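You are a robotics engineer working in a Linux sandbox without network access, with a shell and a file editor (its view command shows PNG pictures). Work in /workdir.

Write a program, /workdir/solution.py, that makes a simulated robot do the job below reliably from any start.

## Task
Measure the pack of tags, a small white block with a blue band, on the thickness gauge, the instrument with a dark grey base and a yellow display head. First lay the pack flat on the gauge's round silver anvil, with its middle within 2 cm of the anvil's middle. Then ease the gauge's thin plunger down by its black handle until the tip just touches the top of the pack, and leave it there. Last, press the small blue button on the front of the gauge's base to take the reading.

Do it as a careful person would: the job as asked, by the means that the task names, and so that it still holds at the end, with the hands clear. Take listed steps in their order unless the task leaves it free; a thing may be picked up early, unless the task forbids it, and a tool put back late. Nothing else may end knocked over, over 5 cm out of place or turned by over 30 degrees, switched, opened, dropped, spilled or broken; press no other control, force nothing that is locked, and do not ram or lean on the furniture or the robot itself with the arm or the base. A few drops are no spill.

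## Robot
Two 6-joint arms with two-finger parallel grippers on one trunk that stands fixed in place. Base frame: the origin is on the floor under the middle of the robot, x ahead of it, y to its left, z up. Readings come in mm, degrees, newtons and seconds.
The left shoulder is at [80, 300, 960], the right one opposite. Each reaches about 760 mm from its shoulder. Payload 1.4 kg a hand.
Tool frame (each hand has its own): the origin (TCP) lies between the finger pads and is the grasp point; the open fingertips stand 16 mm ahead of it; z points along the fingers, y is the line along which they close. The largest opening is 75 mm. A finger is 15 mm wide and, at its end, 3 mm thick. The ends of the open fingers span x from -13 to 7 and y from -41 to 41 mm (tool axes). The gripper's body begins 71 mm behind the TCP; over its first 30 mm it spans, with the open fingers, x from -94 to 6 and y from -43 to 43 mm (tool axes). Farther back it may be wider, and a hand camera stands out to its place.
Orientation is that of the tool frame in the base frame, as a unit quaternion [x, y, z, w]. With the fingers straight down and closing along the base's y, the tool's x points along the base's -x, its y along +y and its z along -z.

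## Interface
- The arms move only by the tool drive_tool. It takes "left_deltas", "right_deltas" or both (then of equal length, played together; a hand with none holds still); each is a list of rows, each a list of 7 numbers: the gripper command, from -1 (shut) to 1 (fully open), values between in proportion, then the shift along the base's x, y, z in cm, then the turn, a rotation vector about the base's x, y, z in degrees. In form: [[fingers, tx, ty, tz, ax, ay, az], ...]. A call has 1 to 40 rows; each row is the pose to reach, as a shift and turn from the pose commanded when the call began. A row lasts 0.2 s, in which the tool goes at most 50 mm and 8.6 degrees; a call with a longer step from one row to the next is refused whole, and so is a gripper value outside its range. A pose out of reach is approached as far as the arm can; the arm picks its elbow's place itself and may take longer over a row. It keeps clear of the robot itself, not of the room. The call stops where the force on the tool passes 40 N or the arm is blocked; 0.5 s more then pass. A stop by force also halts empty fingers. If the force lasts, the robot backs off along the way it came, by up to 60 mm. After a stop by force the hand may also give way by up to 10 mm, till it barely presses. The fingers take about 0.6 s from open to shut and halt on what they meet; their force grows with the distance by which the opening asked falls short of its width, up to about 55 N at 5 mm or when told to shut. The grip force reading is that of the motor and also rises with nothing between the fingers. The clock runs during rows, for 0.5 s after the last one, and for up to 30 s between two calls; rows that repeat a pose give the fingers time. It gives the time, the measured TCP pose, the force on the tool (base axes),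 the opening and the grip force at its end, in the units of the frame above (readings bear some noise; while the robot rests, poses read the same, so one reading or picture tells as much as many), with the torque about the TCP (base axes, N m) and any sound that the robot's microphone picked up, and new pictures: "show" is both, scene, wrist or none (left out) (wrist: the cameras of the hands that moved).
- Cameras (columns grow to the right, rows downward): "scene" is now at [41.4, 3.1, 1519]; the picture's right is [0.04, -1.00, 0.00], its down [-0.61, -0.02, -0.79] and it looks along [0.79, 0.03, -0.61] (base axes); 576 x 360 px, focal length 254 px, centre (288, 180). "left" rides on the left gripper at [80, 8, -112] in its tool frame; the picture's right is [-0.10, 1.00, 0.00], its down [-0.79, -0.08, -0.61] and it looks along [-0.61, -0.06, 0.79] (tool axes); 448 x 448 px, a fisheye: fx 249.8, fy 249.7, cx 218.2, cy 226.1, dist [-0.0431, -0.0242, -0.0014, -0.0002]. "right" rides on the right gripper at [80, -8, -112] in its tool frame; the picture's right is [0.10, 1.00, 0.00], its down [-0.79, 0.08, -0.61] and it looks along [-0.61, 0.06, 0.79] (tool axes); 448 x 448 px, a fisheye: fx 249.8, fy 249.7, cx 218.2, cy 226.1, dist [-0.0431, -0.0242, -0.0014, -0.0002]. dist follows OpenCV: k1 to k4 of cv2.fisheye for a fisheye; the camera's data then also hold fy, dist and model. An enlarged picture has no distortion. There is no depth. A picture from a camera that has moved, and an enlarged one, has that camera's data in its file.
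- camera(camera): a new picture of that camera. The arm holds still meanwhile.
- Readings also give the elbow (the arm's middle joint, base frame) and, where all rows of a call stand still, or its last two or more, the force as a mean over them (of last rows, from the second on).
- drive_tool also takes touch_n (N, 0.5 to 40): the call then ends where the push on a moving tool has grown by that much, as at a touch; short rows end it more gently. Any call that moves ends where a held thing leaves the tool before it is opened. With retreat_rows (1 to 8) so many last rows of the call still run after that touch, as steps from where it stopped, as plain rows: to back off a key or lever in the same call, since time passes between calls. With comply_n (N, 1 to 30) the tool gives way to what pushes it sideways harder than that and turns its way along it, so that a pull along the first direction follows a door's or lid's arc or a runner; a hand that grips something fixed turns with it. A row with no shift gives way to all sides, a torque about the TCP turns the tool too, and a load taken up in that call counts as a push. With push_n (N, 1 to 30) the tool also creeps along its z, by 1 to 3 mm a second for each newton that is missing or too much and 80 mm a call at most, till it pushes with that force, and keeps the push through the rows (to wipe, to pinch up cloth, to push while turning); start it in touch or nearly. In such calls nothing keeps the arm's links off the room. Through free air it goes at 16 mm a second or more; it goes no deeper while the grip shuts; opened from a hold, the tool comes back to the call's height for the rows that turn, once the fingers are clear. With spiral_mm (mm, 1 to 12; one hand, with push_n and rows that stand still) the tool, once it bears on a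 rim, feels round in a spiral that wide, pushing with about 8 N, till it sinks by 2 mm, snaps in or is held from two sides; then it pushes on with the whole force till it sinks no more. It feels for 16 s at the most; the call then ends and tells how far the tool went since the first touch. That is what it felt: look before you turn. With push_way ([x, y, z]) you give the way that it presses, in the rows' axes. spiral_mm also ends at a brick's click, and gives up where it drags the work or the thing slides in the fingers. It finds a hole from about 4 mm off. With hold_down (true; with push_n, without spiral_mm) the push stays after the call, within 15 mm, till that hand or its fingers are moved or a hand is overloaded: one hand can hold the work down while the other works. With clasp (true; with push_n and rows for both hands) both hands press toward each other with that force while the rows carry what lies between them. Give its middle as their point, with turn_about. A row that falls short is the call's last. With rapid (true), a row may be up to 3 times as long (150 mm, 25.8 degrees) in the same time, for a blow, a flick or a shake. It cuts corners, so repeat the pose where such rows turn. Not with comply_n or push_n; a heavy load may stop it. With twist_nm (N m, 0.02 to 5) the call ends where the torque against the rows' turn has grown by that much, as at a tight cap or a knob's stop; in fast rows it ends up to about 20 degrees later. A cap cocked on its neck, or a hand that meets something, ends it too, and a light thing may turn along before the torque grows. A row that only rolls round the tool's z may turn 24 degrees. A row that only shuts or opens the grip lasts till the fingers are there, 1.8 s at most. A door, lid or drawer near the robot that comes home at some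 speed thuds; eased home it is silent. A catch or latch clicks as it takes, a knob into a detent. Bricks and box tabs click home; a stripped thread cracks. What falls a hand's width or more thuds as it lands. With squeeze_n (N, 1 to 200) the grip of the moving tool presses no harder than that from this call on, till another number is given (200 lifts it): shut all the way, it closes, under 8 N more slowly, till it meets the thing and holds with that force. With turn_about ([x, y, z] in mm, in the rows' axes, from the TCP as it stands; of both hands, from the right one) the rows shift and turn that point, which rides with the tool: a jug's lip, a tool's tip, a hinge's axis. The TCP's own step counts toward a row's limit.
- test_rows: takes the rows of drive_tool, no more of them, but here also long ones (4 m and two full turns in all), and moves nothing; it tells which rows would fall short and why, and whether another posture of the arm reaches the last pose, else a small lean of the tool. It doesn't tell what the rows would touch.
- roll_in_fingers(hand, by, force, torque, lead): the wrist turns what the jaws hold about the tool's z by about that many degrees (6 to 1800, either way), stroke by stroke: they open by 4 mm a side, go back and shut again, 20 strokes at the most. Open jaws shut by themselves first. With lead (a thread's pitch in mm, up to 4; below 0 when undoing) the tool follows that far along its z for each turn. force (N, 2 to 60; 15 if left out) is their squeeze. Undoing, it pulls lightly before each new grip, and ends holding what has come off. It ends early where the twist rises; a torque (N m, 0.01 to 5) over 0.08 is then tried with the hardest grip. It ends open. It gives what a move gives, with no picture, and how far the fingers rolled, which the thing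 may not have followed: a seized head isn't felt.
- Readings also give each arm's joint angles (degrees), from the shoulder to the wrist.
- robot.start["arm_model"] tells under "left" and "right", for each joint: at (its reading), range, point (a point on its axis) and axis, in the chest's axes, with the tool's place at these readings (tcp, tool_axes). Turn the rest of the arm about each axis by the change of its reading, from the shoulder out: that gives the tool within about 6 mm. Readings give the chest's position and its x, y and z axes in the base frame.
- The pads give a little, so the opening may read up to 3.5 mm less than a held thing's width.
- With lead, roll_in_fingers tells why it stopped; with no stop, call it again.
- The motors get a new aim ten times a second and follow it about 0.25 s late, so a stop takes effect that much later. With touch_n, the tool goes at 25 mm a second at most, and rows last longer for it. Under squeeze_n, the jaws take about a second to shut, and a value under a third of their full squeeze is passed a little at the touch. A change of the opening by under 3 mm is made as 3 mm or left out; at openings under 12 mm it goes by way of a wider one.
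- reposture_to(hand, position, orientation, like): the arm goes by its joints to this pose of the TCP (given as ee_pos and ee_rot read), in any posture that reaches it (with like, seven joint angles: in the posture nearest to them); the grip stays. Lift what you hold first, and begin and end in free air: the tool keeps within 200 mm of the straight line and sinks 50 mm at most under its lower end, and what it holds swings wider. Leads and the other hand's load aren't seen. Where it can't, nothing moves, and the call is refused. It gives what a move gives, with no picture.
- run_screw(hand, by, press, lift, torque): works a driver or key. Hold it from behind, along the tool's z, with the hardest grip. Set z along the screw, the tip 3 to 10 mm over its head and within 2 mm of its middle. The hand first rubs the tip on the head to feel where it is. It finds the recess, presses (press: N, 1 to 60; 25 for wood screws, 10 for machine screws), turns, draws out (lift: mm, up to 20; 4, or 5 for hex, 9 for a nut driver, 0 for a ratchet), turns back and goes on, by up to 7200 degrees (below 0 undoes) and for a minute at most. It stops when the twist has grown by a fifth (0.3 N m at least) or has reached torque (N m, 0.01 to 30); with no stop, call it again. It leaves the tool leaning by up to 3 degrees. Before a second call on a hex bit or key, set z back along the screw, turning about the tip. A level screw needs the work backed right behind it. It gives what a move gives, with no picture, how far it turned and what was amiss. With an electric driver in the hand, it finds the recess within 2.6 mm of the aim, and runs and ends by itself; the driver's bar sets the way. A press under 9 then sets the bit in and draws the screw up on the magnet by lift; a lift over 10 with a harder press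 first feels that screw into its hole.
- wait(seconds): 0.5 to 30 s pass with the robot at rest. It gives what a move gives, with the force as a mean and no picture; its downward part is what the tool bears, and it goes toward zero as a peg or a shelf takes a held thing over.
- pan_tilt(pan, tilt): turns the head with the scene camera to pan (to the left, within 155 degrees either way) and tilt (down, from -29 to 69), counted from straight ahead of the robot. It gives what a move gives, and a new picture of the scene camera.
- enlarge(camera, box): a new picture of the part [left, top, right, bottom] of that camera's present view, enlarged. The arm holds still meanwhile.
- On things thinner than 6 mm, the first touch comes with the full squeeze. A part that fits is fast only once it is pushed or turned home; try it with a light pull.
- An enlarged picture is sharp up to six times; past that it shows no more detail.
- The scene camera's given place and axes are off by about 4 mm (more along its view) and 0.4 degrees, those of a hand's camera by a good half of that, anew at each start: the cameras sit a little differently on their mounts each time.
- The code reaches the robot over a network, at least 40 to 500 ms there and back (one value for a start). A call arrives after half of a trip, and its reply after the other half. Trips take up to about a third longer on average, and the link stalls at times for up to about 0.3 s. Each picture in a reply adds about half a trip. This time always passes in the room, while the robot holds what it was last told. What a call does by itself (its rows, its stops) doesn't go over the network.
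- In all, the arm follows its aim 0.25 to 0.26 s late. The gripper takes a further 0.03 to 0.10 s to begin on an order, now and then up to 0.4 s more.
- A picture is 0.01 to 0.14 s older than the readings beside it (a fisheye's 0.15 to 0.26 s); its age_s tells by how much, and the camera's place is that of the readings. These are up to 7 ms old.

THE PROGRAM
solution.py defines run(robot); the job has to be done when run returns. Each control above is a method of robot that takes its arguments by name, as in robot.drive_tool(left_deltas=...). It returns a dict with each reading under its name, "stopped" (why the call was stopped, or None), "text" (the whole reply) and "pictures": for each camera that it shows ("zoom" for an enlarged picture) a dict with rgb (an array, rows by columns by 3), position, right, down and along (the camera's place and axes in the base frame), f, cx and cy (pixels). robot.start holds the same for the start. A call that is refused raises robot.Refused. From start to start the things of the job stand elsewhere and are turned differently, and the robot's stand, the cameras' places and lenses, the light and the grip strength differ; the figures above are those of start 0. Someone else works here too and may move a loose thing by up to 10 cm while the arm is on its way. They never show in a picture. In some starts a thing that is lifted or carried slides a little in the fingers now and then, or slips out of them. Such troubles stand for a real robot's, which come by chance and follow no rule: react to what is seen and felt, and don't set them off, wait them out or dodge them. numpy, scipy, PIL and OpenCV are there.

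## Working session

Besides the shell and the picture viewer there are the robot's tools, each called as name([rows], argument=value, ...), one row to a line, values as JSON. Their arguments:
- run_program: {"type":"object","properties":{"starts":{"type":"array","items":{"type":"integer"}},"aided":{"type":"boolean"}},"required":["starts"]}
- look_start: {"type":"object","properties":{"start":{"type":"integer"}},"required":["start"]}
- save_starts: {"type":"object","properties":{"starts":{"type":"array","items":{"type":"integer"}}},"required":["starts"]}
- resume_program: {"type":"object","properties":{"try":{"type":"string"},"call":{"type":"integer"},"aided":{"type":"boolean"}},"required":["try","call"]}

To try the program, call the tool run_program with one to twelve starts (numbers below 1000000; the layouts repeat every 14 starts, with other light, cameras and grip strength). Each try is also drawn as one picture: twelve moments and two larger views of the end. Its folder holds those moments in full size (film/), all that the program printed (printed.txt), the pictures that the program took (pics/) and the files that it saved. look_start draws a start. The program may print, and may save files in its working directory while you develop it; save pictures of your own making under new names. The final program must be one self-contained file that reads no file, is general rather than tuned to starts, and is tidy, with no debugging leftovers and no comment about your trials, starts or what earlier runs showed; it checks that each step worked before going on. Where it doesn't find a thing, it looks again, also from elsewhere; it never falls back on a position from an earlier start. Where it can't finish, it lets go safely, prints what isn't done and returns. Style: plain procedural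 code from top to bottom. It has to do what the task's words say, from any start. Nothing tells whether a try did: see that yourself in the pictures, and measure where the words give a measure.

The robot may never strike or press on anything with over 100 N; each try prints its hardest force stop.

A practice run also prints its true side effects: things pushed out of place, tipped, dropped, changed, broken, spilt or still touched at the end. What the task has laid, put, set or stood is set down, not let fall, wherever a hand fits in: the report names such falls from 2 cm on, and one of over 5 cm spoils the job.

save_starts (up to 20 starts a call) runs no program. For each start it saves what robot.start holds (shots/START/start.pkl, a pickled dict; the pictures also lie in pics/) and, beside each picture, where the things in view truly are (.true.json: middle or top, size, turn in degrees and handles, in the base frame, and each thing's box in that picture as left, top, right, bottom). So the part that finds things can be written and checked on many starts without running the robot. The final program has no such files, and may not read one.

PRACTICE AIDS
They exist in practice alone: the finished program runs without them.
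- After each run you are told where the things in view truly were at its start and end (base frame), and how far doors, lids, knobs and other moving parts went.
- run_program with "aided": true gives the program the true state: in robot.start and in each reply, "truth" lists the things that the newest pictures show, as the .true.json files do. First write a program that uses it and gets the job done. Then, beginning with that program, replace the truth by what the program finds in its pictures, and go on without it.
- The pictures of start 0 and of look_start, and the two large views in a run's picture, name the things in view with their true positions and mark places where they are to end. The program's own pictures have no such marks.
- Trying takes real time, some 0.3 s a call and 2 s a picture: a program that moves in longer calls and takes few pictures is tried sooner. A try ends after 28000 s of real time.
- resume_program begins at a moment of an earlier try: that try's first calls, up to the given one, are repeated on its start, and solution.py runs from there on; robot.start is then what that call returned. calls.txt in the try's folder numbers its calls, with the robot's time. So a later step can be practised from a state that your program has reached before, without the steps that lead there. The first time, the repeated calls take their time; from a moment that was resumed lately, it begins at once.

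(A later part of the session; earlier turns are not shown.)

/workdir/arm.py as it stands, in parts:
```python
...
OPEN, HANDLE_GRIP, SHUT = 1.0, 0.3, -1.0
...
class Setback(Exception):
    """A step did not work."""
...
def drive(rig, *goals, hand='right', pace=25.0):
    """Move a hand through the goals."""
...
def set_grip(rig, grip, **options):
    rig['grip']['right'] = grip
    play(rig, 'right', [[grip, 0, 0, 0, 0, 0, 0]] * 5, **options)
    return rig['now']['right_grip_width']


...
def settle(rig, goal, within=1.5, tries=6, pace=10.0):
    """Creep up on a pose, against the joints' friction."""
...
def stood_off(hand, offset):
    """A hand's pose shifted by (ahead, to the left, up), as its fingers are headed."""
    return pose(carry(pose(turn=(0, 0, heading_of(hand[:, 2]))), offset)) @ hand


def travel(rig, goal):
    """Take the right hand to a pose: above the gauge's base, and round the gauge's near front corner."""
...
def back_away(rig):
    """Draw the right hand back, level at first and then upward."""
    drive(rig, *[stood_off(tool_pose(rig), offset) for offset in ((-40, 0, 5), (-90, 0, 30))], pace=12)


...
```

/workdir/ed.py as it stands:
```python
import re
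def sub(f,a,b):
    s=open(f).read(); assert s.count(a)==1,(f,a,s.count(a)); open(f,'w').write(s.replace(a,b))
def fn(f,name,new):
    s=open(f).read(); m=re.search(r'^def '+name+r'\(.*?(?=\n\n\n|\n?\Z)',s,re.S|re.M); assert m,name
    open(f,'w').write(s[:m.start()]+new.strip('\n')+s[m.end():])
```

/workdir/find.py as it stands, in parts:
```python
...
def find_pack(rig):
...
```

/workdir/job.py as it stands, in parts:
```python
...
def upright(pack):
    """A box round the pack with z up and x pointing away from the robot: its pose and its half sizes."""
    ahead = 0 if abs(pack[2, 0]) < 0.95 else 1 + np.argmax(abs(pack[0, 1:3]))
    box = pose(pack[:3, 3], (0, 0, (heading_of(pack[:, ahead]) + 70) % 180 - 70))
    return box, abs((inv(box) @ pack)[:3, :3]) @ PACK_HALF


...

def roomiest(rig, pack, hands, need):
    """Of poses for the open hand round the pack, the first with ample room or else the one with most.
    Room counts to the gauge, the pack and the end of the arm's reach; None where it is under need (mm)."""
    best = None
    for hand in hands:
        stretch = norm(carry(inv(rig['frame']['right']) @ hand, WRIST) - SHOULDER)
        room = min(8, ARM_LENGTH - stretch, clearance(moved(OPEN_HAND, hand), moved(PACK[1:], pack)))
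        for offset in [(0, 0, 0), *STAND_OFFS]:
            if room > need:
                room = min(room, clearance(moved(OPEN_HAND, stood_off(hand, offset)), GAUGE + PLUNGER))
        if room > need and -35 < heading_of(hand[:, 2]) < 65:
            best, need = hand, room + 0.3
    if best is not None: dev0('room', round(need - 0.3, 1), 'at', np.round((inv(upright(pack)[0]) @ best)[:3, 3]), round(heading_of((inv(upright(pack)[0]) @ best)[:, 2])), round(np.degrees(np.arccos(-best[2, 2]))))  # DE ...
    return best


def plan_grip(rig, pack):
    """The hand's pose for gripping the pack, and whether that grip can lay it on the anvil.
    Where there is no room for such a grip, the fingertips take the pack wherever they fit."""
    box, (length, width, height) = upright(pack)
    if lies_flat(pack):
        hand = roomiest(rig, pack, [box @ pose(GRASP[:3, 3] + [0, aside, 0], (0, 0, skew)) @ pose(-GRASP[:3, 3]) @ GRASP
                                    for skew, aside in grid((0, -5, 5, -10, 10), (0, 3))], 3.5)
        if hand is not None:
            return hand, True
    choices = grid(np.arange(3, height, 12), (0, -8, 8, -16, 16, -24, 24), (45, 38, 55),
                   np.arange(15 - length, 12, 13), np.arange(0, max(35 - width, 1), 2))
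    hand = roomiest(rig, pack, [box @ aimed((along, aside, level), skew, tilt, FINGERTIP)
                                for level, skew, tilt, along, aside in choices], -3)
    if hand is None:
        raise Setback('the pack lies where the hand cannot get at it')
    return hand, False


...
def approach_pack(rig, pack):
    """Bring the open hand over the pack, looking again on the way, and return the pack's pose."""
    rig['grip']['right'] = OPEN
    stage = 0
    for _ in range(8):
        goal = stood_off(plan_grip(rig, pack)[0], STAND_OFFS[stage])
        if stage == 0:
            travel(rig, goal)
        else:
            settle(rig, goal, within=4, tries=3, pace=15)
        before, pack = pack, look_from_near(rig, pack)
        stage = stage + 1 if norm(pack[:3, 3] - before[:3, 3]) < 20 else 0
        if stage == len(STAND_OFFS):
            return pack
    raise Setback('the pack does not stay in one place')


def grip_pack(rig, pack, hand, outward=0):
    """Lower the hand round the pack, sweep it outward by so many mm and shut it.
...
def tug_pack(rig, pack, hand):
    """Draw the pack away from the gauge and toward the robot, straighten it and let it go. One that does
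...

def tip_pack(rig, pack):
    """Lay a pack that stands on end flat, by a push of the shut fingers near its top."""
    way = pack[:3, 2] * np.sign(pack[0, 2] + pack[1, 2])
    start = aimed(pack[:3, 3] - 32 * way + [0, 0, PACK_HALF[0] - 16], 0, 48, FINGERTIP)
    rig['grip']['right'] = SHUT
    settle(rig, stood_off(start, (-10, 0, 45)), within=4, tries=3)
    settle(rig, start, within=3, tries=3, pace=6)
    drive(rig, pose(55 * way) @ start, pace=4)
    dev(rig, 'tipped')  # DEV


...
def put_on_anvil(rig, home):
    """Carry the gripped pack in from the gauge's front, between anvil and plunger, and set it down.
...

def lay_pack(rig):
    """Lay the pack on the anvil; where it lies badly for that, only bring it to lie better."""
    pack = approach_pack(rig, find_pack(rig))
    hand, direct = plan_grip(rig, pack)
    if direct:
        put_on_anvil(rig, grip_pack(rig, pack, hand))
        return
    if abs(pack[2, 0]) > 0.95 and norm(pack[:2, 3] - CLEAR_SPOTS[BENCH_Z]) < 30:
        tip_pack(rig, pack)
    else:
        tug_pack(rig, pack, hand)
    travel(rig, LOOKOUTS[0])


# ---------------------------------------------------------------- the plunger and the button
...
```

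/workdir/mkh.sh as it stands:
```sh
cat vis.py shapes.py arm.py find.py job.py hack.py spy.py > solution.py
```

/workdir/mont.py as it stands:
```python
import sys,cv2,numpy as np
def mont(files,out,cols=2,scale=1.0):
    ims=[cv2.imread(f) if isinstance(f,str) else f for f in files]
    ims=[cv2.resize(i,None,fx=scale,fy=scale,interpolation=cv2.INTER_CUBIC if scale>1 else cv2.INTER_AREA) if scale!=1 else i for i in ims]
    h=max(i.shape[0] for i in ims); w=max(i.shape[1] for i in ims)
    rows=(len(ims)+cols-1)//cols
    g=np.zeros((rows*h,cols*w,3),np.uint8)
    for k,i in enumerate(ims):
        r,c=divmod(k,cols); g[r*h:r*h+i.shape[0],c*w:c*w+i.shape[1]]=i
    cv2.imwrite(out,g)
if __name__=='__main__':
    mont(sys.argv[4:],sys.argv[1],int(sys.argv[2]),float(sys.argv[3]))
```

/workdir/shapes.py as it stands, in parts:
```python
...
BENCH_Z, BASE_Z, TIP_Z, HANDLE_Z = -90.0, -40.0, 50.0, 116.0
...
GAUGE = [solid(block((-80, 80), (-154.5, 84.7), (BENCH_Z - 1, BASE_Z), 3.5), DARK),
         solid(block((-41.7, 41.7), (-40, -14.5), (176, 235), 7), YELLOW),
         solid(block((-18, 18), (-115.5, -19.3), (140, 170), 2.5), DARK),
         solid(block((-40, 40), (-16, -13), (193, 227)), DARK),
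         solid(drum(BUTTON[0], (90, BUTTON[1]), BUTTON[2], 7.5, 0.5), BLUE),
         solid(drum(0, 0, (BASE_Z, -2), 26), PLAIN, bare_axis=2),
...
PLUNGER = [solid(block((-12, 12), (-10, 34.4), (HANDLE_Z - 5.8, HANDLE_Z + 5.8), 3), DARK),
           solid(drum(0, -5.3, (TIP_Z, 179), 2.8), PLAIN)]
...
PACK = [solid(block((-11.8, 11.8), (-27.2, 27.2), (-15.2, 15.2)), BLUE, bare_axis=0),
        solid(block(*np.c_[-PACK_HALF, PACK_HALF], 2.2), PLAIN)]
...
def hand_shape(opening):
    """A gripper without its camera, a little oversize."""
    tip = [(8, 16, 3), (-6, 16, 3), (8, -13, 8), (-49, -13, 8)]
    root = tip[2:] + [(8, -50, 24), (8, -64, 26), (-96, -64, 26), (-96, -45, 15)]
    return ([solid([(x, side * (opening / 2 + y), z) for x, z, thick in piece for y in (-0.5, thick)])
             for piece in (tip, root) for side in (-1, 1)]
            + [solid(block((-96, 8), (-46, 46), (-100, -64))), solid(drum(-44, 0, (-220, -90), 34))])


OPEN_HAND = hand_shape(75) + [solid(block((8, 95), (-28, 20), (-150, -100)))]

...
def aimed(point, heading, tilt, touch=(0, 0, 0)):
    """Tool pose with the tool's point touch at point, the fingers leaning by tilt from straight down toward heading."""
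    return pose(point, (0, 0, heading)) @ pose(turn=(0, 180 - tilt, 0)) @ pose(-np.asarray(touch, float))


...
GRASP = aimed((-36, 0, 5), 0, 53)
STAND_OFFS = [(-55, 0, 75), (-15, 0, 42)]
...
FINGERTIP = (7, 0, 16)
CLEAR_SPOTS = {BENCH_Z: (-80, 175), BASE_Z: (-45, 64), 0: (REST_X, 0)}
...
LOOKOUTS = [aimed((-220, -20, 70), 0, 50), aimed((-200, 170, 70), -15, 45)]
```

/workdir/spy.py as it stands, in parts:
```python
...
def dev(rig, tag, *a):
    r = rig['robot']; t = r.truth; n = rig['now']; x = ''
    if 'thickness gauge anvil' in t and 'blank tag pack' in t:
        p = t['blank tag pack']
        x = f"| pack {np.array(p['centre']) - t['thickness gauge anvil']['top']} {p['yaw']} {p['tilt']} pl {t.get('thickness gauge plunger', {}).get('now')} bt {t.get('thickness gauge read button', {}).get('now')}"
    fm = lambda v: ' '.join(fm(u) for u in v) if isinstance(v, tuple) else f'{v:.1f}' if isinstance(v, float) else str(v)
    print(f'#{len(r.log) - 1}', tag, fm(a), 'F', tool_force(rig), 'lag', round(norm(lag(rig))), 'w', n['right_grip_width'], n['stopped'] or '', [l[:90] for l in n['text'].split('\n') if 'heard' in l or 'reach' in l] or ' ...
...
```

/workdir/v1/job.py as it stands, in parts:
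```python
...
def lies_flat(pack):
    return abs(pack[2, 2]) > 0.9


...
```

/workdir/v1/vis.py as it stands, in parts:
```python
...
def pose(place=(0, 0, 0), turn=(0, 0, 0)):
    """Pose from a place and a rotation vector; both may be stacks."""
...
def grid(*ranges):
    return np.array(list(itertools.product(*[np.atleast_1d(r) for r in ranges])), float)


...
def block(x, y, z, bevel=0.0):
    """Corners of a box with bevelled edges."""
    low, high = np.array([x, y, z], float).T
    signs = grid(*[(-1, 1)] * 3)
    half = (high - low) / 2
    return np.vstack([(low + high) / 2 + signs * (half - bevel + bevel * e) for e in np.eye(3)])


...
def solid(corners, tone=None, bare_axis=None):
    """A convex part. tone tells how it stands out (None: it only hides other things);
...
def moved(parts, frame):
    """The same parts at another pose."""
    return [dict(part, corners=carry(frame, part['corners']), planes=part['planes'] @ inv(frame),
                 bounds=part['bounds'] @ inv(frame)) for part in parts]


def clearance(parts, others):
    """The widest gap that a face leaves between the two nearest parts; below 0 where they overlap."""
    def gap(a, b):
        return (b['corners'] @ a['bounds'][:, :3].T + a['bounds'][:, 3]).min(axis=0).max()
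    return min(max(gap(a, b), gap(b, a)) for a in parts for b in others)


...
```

run_program(starts=[0,1,11,2,4,5,6,7,8,12,13], aided=true)

```text
start 0: the program ran to its end; ended at 319 s after 205 calls; force stops 0; side effects: none; picture: runs/019_start0/film.png
truly, at the start (base frame, mm): blank tag pack middle [550.0, -43.0, 875.0], turned -180.0 degrees; thickness gauge anvil top [670.0, -225.0, 950.0], turned 90.0 degrees; thickness gauge plunger middle [670.0, -216.0, 1066.0], slid to 0.1 (shut 0.0, open 50.0); thickness gauge read button middle [630.0, -133.0, 891.0], slid to -0.0 (shut 0.0, open 3.0); tool unit top drawer middle [750.0, 89.0, 728.0], slid to 0.0 (shut 0.0, open 408.0)
truly, at the end (base frame, mm): blank tag pack middle [661.0, -226.0, 965.0], turned 1.0 degrees; thickness gauge anvil top [670.0, -225.0, 950.0], turned 90.0 degrees; thickness gauge plunger middle [670.0, -216.0, 1046.0], slid to 20.0 (shut 0.0, open 50.0); thickness gauge read button middle [630.0, -133.0, 891.0], slid to -0.0 (shut 0.0, open 3.0); tool unit top drawer middle [750.0, 89.0, 728.0], slid to 0.0 (shut 0.0, open 408.0); wafer tweezers middle [912.0, -34.0, 864.0], turned 110.0 degrees; spray bottle middle [863.0, -430.0, 995.0], turned 180.0 degrees; chip tray middle [862.0, -360.0, 864.0], turned 175.0 degrees
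truly, parts that move: thickness gauge plunger slides from 0 (shut) to 50 (open) mm: 0.1 at the start, 0.1 to 20 on the way, 20 at the end; thickness gauge read button slides from 0 (shut) to 3 (open) mm: -0 at the start, -0 to 3 on the way, -0 at the end; tool unit top drawer slides from 0 (shut) to 408 (open) mm: 0 at the start, 0 to 0 on the way, 0 at the end; tool unit third drawer slides from 0 (shut) to 408 (open) mm: 0 at the start, 0 to 0 on the way, 0 at the end; second spray bottle trigger turns from 0 (shut) to 20 (open) degrees: -0 at the start, -0 to -0 on the way, -0 at the end
Setback: the pack has slid too far in the fingers
 Setback: the right hand was stopped: stopped in row 4 (right hand): the held thing left the tool; the commanded pose is now the measured one

start 1: the program ran to its end; ended at 258 s after 175 calls; force stops 0; side effects: none; picture: runs/019_start1/film.png
truly, at the start (base frame, mm): blank tag pack middle [597.0, -28.0, 875.0], turned -180.0 degrees; thickness gauge anvil top [620.0, -175.0, 950.0], turned 90.0 degrees; thickness gauge plunger middle [620.0, -166.0, 1066.0], slid to 0.1 (shut 0.0, open 50.0); thickness gauge read button middle [580.0, -83.0, 891.0], slid to -0.0 (shut 0.0, open 3.0); chip tray middle [770.0, -280.0, 864.0], turned 175.0 degrees; tool unit top drawer middle [700.0, 139.0, 728.0], slid to 0.0 (shut 0.0, open 408.0); spray bottle middle [771.0, -350.0, 995.0], turned 180.0 degrees; wafer carrier middle [790.0, -90.0, 867.0], turned 170.0 degrees
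truly, at the end (base frame, mm): blank tag pack middle [614.0, -176.0, 965.0], turned 0.0 degrees; thickness gauge anvil top [620.0, -175.0, 950.0], turned 90.0 degrees; thickness gauge plunger middle [620.0, -166.0, 1046.0], slid to 20.0 (shut 0.0, open 50.0); thickness gauge read button middle [580.0, -83.0, 891.0], slid to -0.0 (shut 0.0, open 3.0); tool unit top drawer middle [700.0, 139.0, 728.0], slid to 0.0 (shut 0.0, open 408.0); wafer tweezers middle [820.0, 46.0, 864.0], turned 110.0 degrees; spray bottle middle [771.0, -350.0, 995.0], turned 180.0 degrees; chip tray middle [770.0, -280.0, 864.0], turned 175.0 degrees; wafer carrier middle [790.0, -90.0, 867.0], turned 170.0 degrees; second spray bottle trigger middle [807.0, -350.0, 1085.0], turned to -0.0 degrees (shut 0.0, open 20.0)
truly, parts that move: thickness gauge plunger slides from 0 (shut) to 50 (open) mm: 0.1 at the start, 0.1 to 20 on the way, 20 at the end; thickness gauge read button slides from 0 (shut) to 3 (open) mm: -0 at the start, -0 to 2.3 on the way, -0 at the end; tool unit top drawer slides from 0 (shut) to 408 (open) mm: 0 at the start, 0 to 0 on the way, 0 at the end; second spray bottle trigger turns from 0 (shut) to 20 (open) degrees: -0 at the start, -0 to -0 on the way, -0 at the end; tool unit third drawer slides from 0 (shut) to 408 (open) mm: 0 at the start, 0 to 0 on the way, 0 at the end
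Setback: the pack has slid too far in the fingers

start 11: the program ran to its end; ended at 267 s after 175 calls; force stops 0; side effects: none; picture: runs/019_start11/film.png
truly, at the start (base frame, mm): blank tag pack middle [542.0, -67.0, 875.0], turned -180.0 degrees; thickness gauge anvil top [620.0, -225.0, 950.0], turned 90.0 degrees; thickness gauge plunger middle [620.0, -216.0, 1066.0], slid to 0.1 (shut 0.0, open 50.0); thickness gauge read button middle [580.0, -133.0, 891.0], slid to -0.0 (shut 0.0, open 3.0); tool unit top drawer middle [700.0, 89.0, 728.0], slid to 0.0 (shut 0.0, open 408.0); chip tray middle [808.0, -360.0, 864.0], turned 175.0 degrees; spray bottle middle [808.0, -430.0, 995.0], turned 180.0 degrees; wafer carrier middle [828.0, -170.0, 867.0], turned 170.0 degrees
truly, at the end (base frame, mm): blank tag pack middle [613.0, -226.0, 965.0], turned 180.0 degrees; thickness gauge anvil top [620.0, -225.0, 950.0], turned 90.0 degrees; thickness gauge plunger middle [620.0, -216.0, 1046.0], slid to 20.0 (shut 0.0, open 50.0); thickness gauge read button middle [580.0, -133.0, 891.0], slid to -0.0 (shut 0.0, open 3.0); tool unit top drawer middle [700.0, 89.0, 728.0], slid to 0.0 (shut 0.0, open 408.0); spray bottle middle [808.0, -430.0, 995.0], turned 180.0 degrees; chip tray middle [808.0, -360.0, 864.0], turned 175.0 degrees; wafer tweezers middle [858.0, -34.0, 864.0], turned 110.0 degrees
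truly, parts that move: thickness gauge plunger slides from 0 (shut) to 50 (open) mm: 0.1 at the start, -0 to 20 on the way, 20 at the end; thickness gauge read button slides from 0 (shut) to 3 (open) mm: -0 at the start, -0 to 3 on the way, -0 at the end; tool unit top drawer slides from 0 (shut) to 408 (open) mm: 0 at the start, 0 to 0 on the way, 0 at the end; tool unit third drawer slides from 0 (shut) to 408 (open) mm: 0 at the start, 0 to 0 on the way, 0 at the end; second spray bottle trigger turns from 0 (shut) to 20 (open) degrees: -0 at the start, -0 to -0 on the way, -0 at the end
Setback: hack

start 2: the program ran to its end; ended at 254 s after 185 calls; force stops 0; side effects: none; picture: runs/019_start2/film.png
truly, at the start (base frame, mm): blank tag pack middle [610.0, -18.0, 875.0], turned -180.0 degrees; thickness gauge anvil top [670.0, -175.0, 950.0], turned 90.0 degrees; thickness gauge plunger middle [670.0, -166.0, 1066.0], slid to 0.1 (shut 0.0, open 50.0); thickness gauge read button middle [630.0, -83.0, 891.0], slid to -0.0 (shut 0.0, open 3.0); tool unit top drawer middle [750.0, 139.0, 728.0], slid to 0.0 (shut 0.0, open 408.0)
truly, at the end (base frame, mm): blank tag pack middle [662.0, -174.0, 965.0], turned 180.0 degrees; thickness gauge anvil top [670.0, -175.0, 950.0], turned 90.0 degrees; thickness gauge plunger middle [670.0, -166.0, 1046.0], slid to 20.0 (shut 0.0, open 50.0); thickness gauge read button middle [630.0, -83.0, 891.0], slid to -0.0 (shut 0.0, open 3.0); tool unit top drawer middle [750.0, 139.0, 728.0], slid to 0.0 (shut 0.0, open 408.0); wafer tweezers middle [915.0, 16.0, 864.0], turned 110.0 degrees; spray bottle middle [865.0, -380.0, 995.0], turned 180.0 degrees; chip tray middle [865.0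, -310.0, 864.0], turned 175.0 degrees
truly, parts that move: thickness gauge plunger slides from 0 (shut) to 50 (open) mm: 0.1 at the start, -0 to 20 on the way, 20 at the end; thickness gauge read button slides from 0 (shut) to 3 (open) mm: -0 at the start, -0 to 1.8 on the way, -0 at the end; tool unit top drawer slides from 0 (shut) to 408 (open) mm: 0 at the start, 0 to 0 on the way, 0 at the end; tool unit third drawer slides from 0 (shut) to 408 (open) mm: 0 at the start, 0 to 0 on the way, 0 at the end; second spray bottle trigger turns from 0 (shut) to 20 (open) degrees: -0 at the start, -0 to -0 on the way, -0 at the end
Setback: hack

start 4: the program ran to its end; ended at 218 s after 132 calls; force stops 0; side effects: none; picture: runs/019_start4/film.png
truly, at the start (base frame, mm): blank tag pack middle [490.0, -21.0, 875.0], turned 180.0 degrees; thickness gauge anvil top [620.0, -225.0, 950.0], turned 90.0 degrees; thickness gauge plunger middle [620.0, -216.0, 1066.0], slid to 0.1 (shut 0.0, open 50.0); thickness gauge read button middle [580.0, -133.0, 891.0], slid to -0.0 (shut 0.0, open 3.0); chip tray middle [770.0, -318.0, 864.0], turned 175.0 degrees; spray bottle middle [771.0, -388.0, 995.0], turned 180.0 degrees; tool unit top drawer middle [700.0, 89.0, 728.0], slid to 0.0 (shut 0.0, open 408.0); wafer carrier middle [790.0, -128.0, 867.0], turned 170.0 degrees
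truly, at the end (base frame, mm): blank tag pack middle [612.0, -226.0, 965.0], turned -180.0 degrees; thickness gauge anvil top [620.0, -225.0, 950.0], turned 90.0 degrees; thickness gauge plunger middle [620.0, -216.0, 1046.0], slid to 20.0 (shut 0.0, open 50.0); thickness gauge read button middle [580.0, -133.0, 891.0], slid to -0.0 (shut 0.0, open 3.0); tool unit top drawer middle [700.0, 89.0, 728.0], slid to 0.0 (shut 0.0, open 408.0); wafer tweezers middle [820.0, 8.0, 864.0], turned 110.0 degrees; spray bottle middle [771.0, -388.0, 995.0], turned 180.0 degrees; chip tray middle [770.0, -318.0, 864.0], turned 175.0 degrees; wafer carrier middle [790.0, -128.0, 867.0], turned 170.0 degrees; second spray bottle trigger middle [807.0, -388.0, 1085.0], turned to -0.0 degrees (shut 0.0, open 20.0)
truly, parts that move: thickness gauge plunger slides from 0 (shut) to 50 (open) mm: 0.1 at the start, 0.1 to 20 on the way, 20 at the end; thickness gauge read button slides from 0 (shut) to 3 (open) mm: -0 at the start, -0 to 3 on the way, -0 at the end; tool unit top drawer slides from 0 (shut) to 408 (open) mm: 0 at the start, 0 to 0 on the way, 0 at the end; second spray bottle trigger turns from 0 (shut) to 20 (open) degrees: -0 at the start, -0 to -0 on the way, -0 at the end; tool unit third drawer slides from 0 (shut) to 408 (open) mm: 0 at the start, 0 to 0 on the way, 0 at the end
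Setback: hack

start 5: the program ran to its end; ended at 214 s after 149 calls; force stops 0; side effects: none; picture: runs/019_start5/film.png
truly, at the start (base frame, mm): blank tag pack middle [504.0, -35.0, 875.0], turned -180.0 degrees; thickness gauge anvil top [620.0, -225.0, 950.0], turned 90.0 degrees; thickness gauge plunger middle [620.0, -216.0, 1066.0], slid to 0.1 (shut 0.0, open 50.0); thickness gauge read button middle [580.0, -133.0, 891.0], slid to -0.0 (shut 0.0, open 3.0); tool unit top drawer middle [700.0, 89.0, 728.0], slid to 0.0 (shut 0.0, open 408.0); chip tray middle [817.0, -360.0, 864.0], turned 175.0 degrees; spray bottle middle [817.0, -430.0, 995.0], turned 180.0 degrees
truly, at the end (base frame, mm): blank tag pack middle [613.0, -226.0, 965.0], turned 178.0 degrees; thickness gauge anvil top [620.0, -225.0, 950.0], turned 90.0 degrees; thickness gauge plunger middle [620.0, -216.0, 1046.0], slid to 20.0 (shut 0.0, open 50.0); thickness gauge read button middle [580.0, -133.0, 891.0], slid to -0.0 (shut 0.0, open 3.0); tool unit top drawer middle [700.0, 89.0, 728.0], slid to 0.0 (shut 0.0, open 408.0); wafer tweezers middle [867.0, -34.0, 864.0], turned 110.0 degrees
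truly, parts that move: thickness gauge plunger slides from 0 (shut) to 50 (open) mm: 0.1 at the start, 0.1 to 20 on the way, 20 at the end; thickness gauge read button slides from 0 (shut) to 3 (open) mm: -0 at the start, -0 to 3 on the way, -0 at the end; tool unit top drawer slides from 0 (shut) to 408 (open) mm: 0 at the start, 0 to 0 on the way, 0 at the end; tool unit third drawer slides from 0 (shut) to 408 (open) mm: 0 at the start, 0 to 0 on the way, 0 at the end; second spray bottle trigger turns from 0 (shut) to 20 (open) degrees: -0 at the start, -0 to -0 on the way, -0 at the end
Setback: hack

start 6: the program ran to its end; ended at 267 s after 173 calls; force stops 0; side effects: none; picture: runs/019_start6/film.png
truly, at the start (base frame, mm): blank tag pack middle [561.0, 42.0, 875.0], turned -180.0 degrees; thickness gauge anvil top [620.0, -175.0, 950.0], turned 90.0 degrees; thickness gauge plunger middle [620.0, -166.0, 1066.0], slid to 0.1 (shut 0.0, open 50.0); thickness gauge read button middle [580.0, -83.0, 891.0], slid to -0.0 (shut 0.0, open 3.0); tool unit top drawer middle [700.0, 139.0, 728.0], slid to 0.0 (shut 0.0, open 408.0); chip tray middle [770.0, -363.0, 864.0], turned 175.0 degrees; spray bottle middle [771.0, -433.0, 995.0], turned 180.0 degrees; wafer carrier middle [790.0, -173.0, 867.0], turned 170.0 degrees
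truly, at the end (base frame, mm): blank tag pack middle [612.0, -178.0, 965.0], turned -180.0 degrees; thickness gauge anvil top [620.0, -175.0, 950.0], turned 90.0 degrees; thickness gauge plunger middle [620.0, -166.0, 1046.0], slid to 20.0 (shut 0.0, open 50.0); thickness gauge read button middle [580.0, -83.0, 891.0], slid to -0.0 (shut 0.0, open 3.0); tool unit top drawer middle [700.0, 139.0, 728.0], slid to 0.0 (shut 0.0, open 408.0); wafer carrier middle [790.0, -173.0, 867.0], turned 170.0 degrees; wafer tweezers middle [820.0, -37.0, 864.0], turned 110.0 degrees; chip tray middle [770.0, -363.0, 864.0], turned 175.0 degrees; spray bottle middle [771.0, -433.0, 995.0], turned 180.0 degrees
truly, parts that move: thickness gauge plunger slides from 0 (shut) to 50 (open) mm: 0.1 at the start, 0 to 20 on the way, 20 at the end; thickness gauge read button slides from 0 (shut) to 3 (open) mm: -0 at the start, -0 to 2.4 on the way, -0 at the end; tool unit top drawer slides from 0 (shut) to 408 (open) mm: 0 at the start, 0 to 0 on the way, 0 at the end; tool unit third drawer slides from 0 (shut) to 408 (open) mm: 0 at the start, 0 to 0 on the way, 0 at the end; second spray bottle trigger turns from 0 (shut) to 20 (open) degrees: -0 at the start, -0 to -0 on the way, -0 at the end
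Setback: hack

start 7: the program ran to its end; ended at 308 s after 145 calls; force stops 0; side effects: none; picture: runs/019_start7/film.png
truly, at the start (base frame, mm): blank tag pack middle [580.0, -4.0, 875.0], turned -180.0 degrees; thickness gauge anvil top [620.0, -175.0, 950.0], turned 90.0 degrees; thickness gauge plunger middle [620.0, -166.0, 1066.0], slid to 0.1 (shut 0.0, open 50.0); thickness gauge read button middle [580.0, -83.0, 891.0], slid to -0.0 (shut 0.0, open 3.0); tool unit top drawer middle [700.0, 139.0, 728.0], slid to 0.0 (shut 0.0, open 408.0); chip tray middle [770.0, -248.0, 864.0], turned 175.0 degrees; spray bottle middle [773.0, -319.0, 996.0], turned 180.0 degrees
truly, at the end (base frame, mm): blank tag pack middle [610.0, 26.0, 875.0], turned 114.0 degrees; thickness gauge anvil top [620.0, -175.0, 950.0], turned 90.0 degrees; thickness gauge plunger middle [620.0, -166.0, 1066.0], slid to 0.1 (shut 0.0, open 50.0); thickness gauge read button middle [580.0, -83.0, 891.0], slid to -0.0 (shut 0.0, open 3.0); tool unit top drawer middle [700.0, 139.0, 728.0], slid to 0.0 (shut 0.0, open 408.0); wafer tweezers middle [820.0, 78.0, 864.0], turned 110.0 degrees; spray bottle middle [773.0, -319.0, 996.0], turned 180.0 degrees; chip tray middle [770.0, -248.0, 864.0], turned 175.0 degrees; wafer carrier middle [790.0, -58.0, 867.0], turned 170.0 degrees; second spray bottle trigger middle [811.0, -320.0, 1085.0], turned to -0.0 degrees (shut 0.0, open 20.0)
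truly, parts that move: thickness gauge plunger slides from 0 (shut) to 50 (open) mm: 0.1 at the start, 0.1 to 0.1 on the way, 0.1 at the end; thickness gauge read button slides from 0 (shut) to 3 (open) mm: -0 at the start, -0 to -0 on the way, -0 at the end; tool unit top drawer slides from 0 (shut) to 408 (open) mm: 0 at the start, 0 to 0 on the way, 0 at the end; second spray bottle trigger turns from 0 (shut) to 20 (open) degrees: -0 at the start, -0 to -0 on the way, -0 at the end; tool unit third drawer slides from 0 (shut) to 408 (open) mm: 0 at the start, 0 to 0 on the way, 0 at the end
Setback: hack
 Setback: the pack lies where the hand cannot get at it
 Setback: the pack lies where the hand cannot get at it
 Setback: the pack lies where the hand cannot get at it
 Setback: the pack lies where the hand cannot get at it
 Setback: the pack lies where the hand cannot get at it
 Setback: the pack lies where the hand cannot get at it
 Setback: the pack lies where the hand cannot get at it
 Setback: the pack lies where the hand cannot get at it
 Setback: the pack lies where the hand cannot get at it
 Setback: the pack lies where the hand cannot get at it
 Setback: the pack lies where the hand cannot get at it
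 Not done: laying the pack on the anvil; easing the plunger down; pressing the button

start 8: the program ran to its end; ended at 334 s after 205 calls; force stops 0; side effects: none; picture: runs/019_start8/film.png
truly, at the start (base frame, mm): blank tag pack middle [548.0, -17.0, 875.0], turned -180.0 degrees; thickness gauge anvil top [620.0, -225.0, 950.0], turned 90.0 degrees; thickness gauge plunger middle [620.0, -216.0, 1066.0], slid to 0.1 (shut 0.0, open 50.0); thickness gauge read button middle [580.0, -133.0, 891.0], slid to -0.0 (shut 0.0, open 3.0); tool unit top drawer middle [700.0, 89.0, 728.0], slid to 0.0 (shut 0.0, open 408.0); chip tray middle [808.0, -360.0, 864.0], turned 175.0 degrees; spray bottle middle [809.0, -430.0, 995.0], turned 180.0 degrees
truly, at the end (base frame, mm): blank tag pack middle [613.0, -226.0, 965.0], turned -1.0 degrees; thickness gauge anvil top [620.0, -225.0, 950.0], turned 90.0 degrees; thickness gauge plunger middle [620.0, -216.0, 1046.0], slid to 20.0 (shut 0.0, open 50.0); thickness gauge read button middle [580.0, -133.0, 891.0], slid to -0.0 (shut 0.0, open 3.0); tool unit top drawer middle [700.0, 89.0, 728.0], slid to 0.0 (shut 0.0, open 408.0); wafer tweezers middle [858.0, -34.0, 864.0], turned 110.0 degrees; spray bottle middle [809.0, -430.0, 995.0], turned 180.0 degrees; chip tray middle [808.0, -360.0, 864.0], turned 175.0 degrees
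truly, parts that move: thickness gauge plunger slides from 0 (shut) to 50 (open) mm: 0.1 at the start, 0.1 to 20 on the way, 20 at the end; thickness gauge read button slides from 0 (shut) to 3 (open) mm: -0 at the start, -0 to 3 on the way, -0 at the end; tool unit top drawer slides from 0 (shut) to 408 (open) mm: 0 at the start, 0 to 0 on the way, 0 at the end; tool unit third drawer slides from 0 (shut) to 408 (open) mm: 0 at the start, 0 to 0 on the way, 0 at the end; second spray bottle trigger turns from 0 (shut) to 20 (open) degrees: -0 at the start, -0 to -0 on the way, -0 at the end
Setback: hack

start 12: the program ran to its end; ended at 180 s after 145 calls; force stops 0; side effects: none; picture: runs/019_start12/film.png
truly, at the start (base frame, mm): blank tag pack middle [584.0, -10.0, 875.0], turned -180.0 degrees; thickness gauge anvil top [620.0, -175.0, 950.0], turned 90.0 degrees; thickness gauge plunger middle [620.0, -166.0, 1066.0], slid to 0.1 (shut 0.0, open 50.0); thickness gauge read button middle [580.0, -83.0, 891.0], slid to -0.0 (shut 0.0, open 3.0); tool unit top drawer middle [700.0, 139.0, 728.0], slid to 0.0 (shut 0.0, open 408.0); chip tray middle [809.0, -310.0, 864.0], turned 175.0 degrees; spray bottle middle [810.0, -380.0, 995.0], turned 180.0 degrees
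truly, at the end (base frame, mm): blank tag pack middle [646.0, 29.0, 875.0], turned 110.0 degrees; thickness gauge anvil top [620.0, -175.0, 950.0], turned 90.0 degrees; thickness gauge plunger middle [620.0, -166.0, 1066.0], slid to 0.1 (shut 0.0, open 50.0); thickness gauge read button middle [580.0, -83.0, 891.0], slid to -0.0 (shut 0.0, open 3.0); tool unit top drawer middle [700.0, 139.0, 728.0], slid to 0.0 (shut 0.0, open 408.0); wafer tweezers middle [859.0, 16.0, 864.0], turned 110.0 degrees
truly, parts that move: thickness gauge plunger slides from 0 (shut) to 50 (open) mm: 0.1 at the start, 0.1 to 0.1 on the way, 0.1 at the end; thickness gauge read button slides from 0 (shut) to 3 (open) mm: -0 at the start, -0 to -0 on the way, -0 at the end; tool unit top drawer slides from 0 (shut) to 408 (open) mm: 0 at the start, 0 to 0 on the way, 0 at the end; tool unit third drawer slides from 0 (shut) to 408 (open) mm: 0 at the start, 0 to 0 on the way, 0 at the end; second spray bottle trigger turns from 0 (shut) to 20 (open) degrees: -0 at the start, -0 to -0 on the way, -0 at the end
Setback: hack
 Setback: the pack lies where the hand cannot get at it
 Setback: the pack lies where the hand cannot get at it
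 Setback: the pack lies where the hand cannot get at it
 Setback: the pack lies where the hand cannot get at it
 Setback: the pack lies where the hand cannot get at it
 Setback: the pack lies where the hand cannot get at it
 Setback: the pack lies where the hand cannot get at it
 Setback: the pack lies where the hand cannot get at it
 Setback: the pack lies where the hand cannot get at it
 Setback: the pack lies where the hand cannot get at it
 Setback: the pack lies where the hand cannot get at it
 Not done: laying the pack on the anvil; easing the plunger down; pressing the button

start 13: the program ran to its end; ended at 213 s after 122 calls; force stops 0; side effects: none; picture: runs/019_start13/film.png
truly, at the start (base frame, mm): blank tag pack middle [564.0, -55.0, 875.0], turned -180.0 degrees; thickness gauge anvil top [620.0, -275.0, 950.0], turned 90.0 degrees; thickness gauge plunger middle [620.0, -266.0, 1066.0], slid to 0.1 (shut 0.0, open 50.0); thickness gauge read button middle [580.0, -183.0, 891.0], slid to -0.0 (shut 0.0, open 3.0); chip tray middle [770.0, -376.0, 864.0], turned 175.0 degrees; spray bottle middle [771.0, -446.0, 995.0], turned 180.0 degrees; wafer carrier middle [790.0, -186.0, 867.0], turned 170.0 degrees; tool unit top drawer middle [700.0, 39.0, 728.0], slid to 0.0 (shut 0.0, open 408.0)
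truly, at the end (base frame, mm): blank tag pack middle [615.0, -275.0, 965.0], turned 180.0 degrees; thickness gauge anvil top [620.0, -275.0, 950.0], turned 90.0 degrees; thickness gauge plunger middle [620.0, -266.0, 1046.0], slid to 20.0 (shut 0.0, open 50.0); thickness gauge read button middle [580.0, -183.0, 891.0], slid to -0.0 (shut 0.0, open 3.0); tool unit top drawer middle [700.0, 39.0, 728.0], slid to 0.0 (shut 0.0, open 408.0); wafer tweezers middle [820.0, -50.0, 864.0], turned 110.0 degrees; spray bottle middle [771.0, -446.0, 995.0], turned 180.0 degrees; chip tray middle [770.0, -376.0, 864.0], turned 175.0 degrees; wafer carrier middle [790.0, -186.0, 867.0], turned 170.0 degrees; second spray bottle trigger middle [807.0, -446.0, 1085.0], turned to -0.0 degrees (shut 0.0, open 20.0)
truly, parts that move: thickness gauge plunger slides from 0 (shut) to 50 (open) mm: 0.1 at the start, 0.1 to 20 on the way, 20 at the end; thickness gauge read button slides from 0 (shut) to 3 (open) mm: -0 at the start, -0 to 3 on the way, -0 at the end; tool unit top drawer slides from 0 (shut) to 408 (open) mm: 0 at the start, 0 to 0 on the way, 0 at the end; second spray bottle trigger turns from 0 (shut) to 20 (open) degrees: -0 at the start, -0 to -0 on the way, -0 at the end; tool unit third drawer slides from 0 (shut) to 408 (open) mm: 0 at the start, 0 to 0 on the way, 0 at the end
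```

```bash
cd /workdir && python3 - <<'E'
from ed import *
sub('shapes.py','''    """A gripper without its camera, a little oversize."""''','''    """A gripper without its camera, a little oversize."""''')
sub('shapes.py',"OPEN_HAND = hand_shape(75) + [solid(block((8, 95), (-28, 20), (-150, -100)))]","""HAND_CAMERA = [solid(block((8, 95), (-28, 20), (-150, -100)))]
OPEN_HAND, SHUT_HAND = hand_shape(75) + HAND_CAMERA, hand_shape(0) + HAND_CAMERA""")
sub('job.py','''def roomiest(rig, pack, hands, need):
    """Of poses for the open hand round the pack, the first''','''def roomiest(rig, pack, shape, hands, need):
    """Of poses for a hand of that shape at the pack, the first''')
sub('job.py',"clearance(moved(OPEN_HAND, hand), moved(PACK[1:], pack))","clearance(moved(shape, hand), moved(PACK[1:], pack))")
sub('job.py',"clearance(moved(OPEN_HAND, stood_off(hand, offset)), GAUGE + PLUNGER)","clearance(moved(shape, stood_off(hand, offset)), GAUGE + PLUNGER)")
fn('job.py','plan_grip','''
def plan_move(rig, pack):
    """What to do with the pack, and the hand's pose to begin with: 'lay' it on the anvil where there is
    room for that grip; else 'tug' it to a better place with the fingertips; or 'push' it, to tip over one
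    that stands on end or to turn one that lies crosswise."""
    box, (length, width, height) = upright(pack)
    if lies_flat(pack):
        hands = [box @ pose(GRASP[:3, 3] + [0, aside, 0], (0, 0, skew)) @ pose(-GRASP[:3, 3]) @ GRASP
                 for skew, aside in grid((0, -5, 5, -10, 10), (0, 3))]
        hand = roomiest(rig, pack, OPEN_HAND, hands, 3.5)
        if hand is not None:
            return 'lay', hand
    if length < 20 and norm(pack[:2, 3] - CLEAR_SPOTS[BENCH_Z]) < 30:
        return 'push', box @ aimed((-length - 17, 0, height - 16), 0, 48, FINGERTIP)
    choices = grid(np.arange(3, height, 12), (0, -8, 8, -16, 16, -24, 24), (45, 38, 55),
                   np.arange(15 - length, 12, 13), np.arange(0, max(35 - width, 1), 2))
    hands = [box @ aimed((along, aside, level), skew, tilt, FINGERTIP) for level, skew, tilt, along, aside in choices]
    hand = roomiest(rig, pack, OPEN_HAND, hands, -3)
    if hand is not None:
        return 'tug', hand
    hands = [box @ aimed((along, -side * (width + 17), -2), side * 90, tilt, FINGERTIP)
             for along, side, tilt in grid((28, -28), (1, -1), (48, 55))]
    hand = roomiest(rig, pack, SHUT_HAND, hands, 0)
    if hand is not None:
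        return 'push', hand
    raise Setback('the pack lies where the hand cannot get at it')
''')
sub('job.py',"stood_off(plan_grip(rig, pack)[0], STAND_OFFS[stage])","stood_off(plan_move(rig, pack)[1], STAND_OFFS[stage])")
fn('job.py','tip_pack','''
def push_pack(rig, hand):
    """Lower the shut fingers beside the pack and move them straight ahead."""
    set_grip(rig, SHUT)
    settle(rig, stood_off(hand, (-10, 0, 45)), within=4, tries=3)
    settle(rig, hand, within=3, tries=3, pace=6)
    drive(rig, stood_off(hand, (58, 0, 0)), pace=4)
    dev(rig, 'pushed')  # DEV
    back_away(rig)
''')
fn('job.py','lay_pack','''
def lay_pack(rig):
    """Lay the pack on the anvil; where it lies badly for that, only bring it to lie better."""
    pack = approach_pack(rig, find_pack(rig))
    move, hand = plan_move(rig, pack)
    if move == 'lay':
        put_on_anvil(rig, grip_pack(rig, pack, hand))
        return
    if move == 'tug':
        tug_pack(rig, pack, hand)
    else:
        push_pack(rig, hand)
    travel(rig, LOOKOUTS[0])
''')
E
cat > t12.py <<'E'
# which move is planned for a flat pack at many places and headings
import sys,io,contextlib
for f in ('vis','shapes','arm','find','job'): exec(open(f+'.py').read())
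def dev0(*a): pass
for g in ((620,-175),(670,-175),(620,-275)):
    rig=dict(frame=dict(right=pose((-g[0],-g[1],-950)))); print('gauge',g)
    for x,y,z in ((-10,200,-75),(26,204,-75),(-60,140,-75),(-130,220,-75),(-20,60,-25)):
        o=[]
        for h in (-80,-65,-50,-35,35,60,80,95):
            try: m,hand=plan_move(rig,pose((x,y,z),(0,0,h))); o.append(f'{h}:{m}')
            except Setback: o.append(f'{h}:----')
        print((x,y),*o)
E
time python3 t12.py; for s in 7 12 0; do grep -A3 HACK runs/019_start$s/dev.txt | cut -c1-150 | head -4; done; grep -B6 -A3 "held thing" runs/019_start0/dev.txt | cut -c1-170
```

```text
gauge (620, -175)
(-10, 200) -80:push -65:push -50:push -35:tug 35:lay 60:tug 80:tug 95:push
(26, 204) -80:push -65:push -50:push -35:---- 35:lay 60:tug 80:push 95:push
(-60, 140) -80:push -65:push -50:tug -35:lay 35:tug 60:tug 80:tug 95:push
(-130, 220) -80:push -65:push -50:tug -35:lay 35:lay 60:lay 80:tug 95:push
(-20, 60) -80:push -65:push -50:tug -35:lay 35:tug 60:push 80:push 95:push
gauge (670, -175)
(-10, 200) -80:push -65:push -50:push -35:push 35:lay 60:tug 80:push 95:push
(26, 204) -80:push -65:push -50:push -35:---- 35:lay 60:tug 80:---- 95:push
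(-60, 140) -80:push -65:push -50:tug -35:lay 35:tug 60:tug 80:tug 95:push
(-130, 220) -80:push -65:push -50:tug -35:lay 35:lay 60:lay 80:tug 95:push
(-20, 60) -80:push -65:push -50:tug -35:lay 35:tug 60:push 80:push 95:push
gauge (620, -275)
(-10, 200) -80:push -65:push -50:tug -35:lay 35:lay 60:tug 80:tug 95:push
(26, 204) -80:push -65:push -50:tug -35:lay 35:lay 60:tug 80:tug 95:push
(-60, 140) -80:push -65:push -50:tug -35:lay 35:tug 60:tug 80:tug 95:push
(-130, 220) -80:push -65:push -50:tug -35:lay 35:lay 60:lay 80:tug 95:push
(-20, 60) -80:push -65:push -50:tug -35:lay 35:tug 60:push 80:push 95:push
#42 HACK  F [ 2.8  1.4 -0.4] lag 12 w 59.8   | pack [-10. 201. -75.] 114.0 0 pl 0.1 bt -0.0
Setback: hack
#43 opened  F [ 3.2  1.4 -0.8] lag 10 w 72.9   | pack [-10. 201. -75.] 114.0 0 pl 0.1 bt -0.0
  fits [181, 181, 181, 181, 181, 181, 181]
#42 HACK  F [ 2.4  1.4 -0.9] lag 14 w 59.8  ['heard: click'] | pack [ 26. 204. -75.] 110.0 180 pl 0.1 bt -0.0
Setback: hack
#43 opened  F [ 1.9  1.3 -1.5] lag 9 w 72.8   | pack [ 26. 204. -75.] 110.0 180 pl 0.1 bt -0.0
  fits [174, 174, 175, 174, 174, 174, 175]
#45 HACK  F [ 4.2  2.  -1.8] lag 27 w 53.8   | pack [-56. 128. -12.] -178.0 86 pl 0.1 bt -0.0
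  fits [149, 146, 147, 147, 147, 147, 72]
  reg right 149 193 [ 0.3 -0.1 -0. ] [ 0. -0.  0.]
  meas [66. 76.] [66. 87.] 0.93 [-54.9 128.7 -12.8] [ 0.9 85.8 -0. ] diff [-31.6   0.8 -30.8] [ 1.1 86.1 -0.4]
  pack right [31. 43.] [31. 51.] 0.89 (array([-21.7, 174.8, -75.6]), array([-0.1, -0.1, -1. ]))
  meas [55. 79.] [56. 97.] 0.89 [-22.6 175.3 -75.4] [ 0.1 -0.7 -0.4] diff [-0.9  0.5  0.3] [ 0.1 -0.6  0.6]
   room 8.0 at [-36.  -0.   5.] 0 53
#97 over [-1.5  0.1 -0.9] 0.1 F [1.6 1.  0.6] lag 6 w 75.0   | pack [-20. 174. -75.] 0.0 180 pl 0.1 bt -0.0
#99 in [0.3 1.1 0.8] 0.3 F [0.8 1.2 1.9] lag 9 w 75.0   | pack [-20. 174. -75.] 0.0 180 pl 0.1 bt -0.0
#100 shut [0.1 1.  2.3] 0.2 F [-5.8 -3.1 -0.2] lag 7 w 54.0   | pack [-20. 173. -75.] 1.0 180 pl 0.1 bt -0.0
Setback: the right hand was stopped: stopped in row 4 (right hand): the held thing left the tool; the commanded pose is now the measured one
#103 opened  F [-6.  -3.9 -2.2] lag 1 w 64.0   | pack [-53. 171. -75.] -6.0 180 pl 0.1 bt -0.0
  fits [165, 165, 165, 165, 165, 165, 165]
  reg right 165 190 [-0.6  1.6  8.6] [ 0.1  1.3 -0.3]
real	0m37.165s
user	0m36.899s
sys	0m0.120s
```

```bash
cd /workdir && sh mkh.sh && python3 -c "import solution" && python3 - <<'E'
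import glob,cv2
from mont import mont
ims=[]
for d in ('019_start2','017_start102','019_start12'):
    f=sorted(glob.glob(f'runs/{d}/pics/*.png'))[-1]; print(f); ims.append(cv2.resize(cv2.imread(f),(400,400))[::-1,::-1].copy())
mont(ims,'m.png',3)
E
```

```text
runs/019_start2/pics/216_zoom.png
runs/017_start102/pics/130_zoom.png
runs/019_start12/pics/165_zoom.png
```

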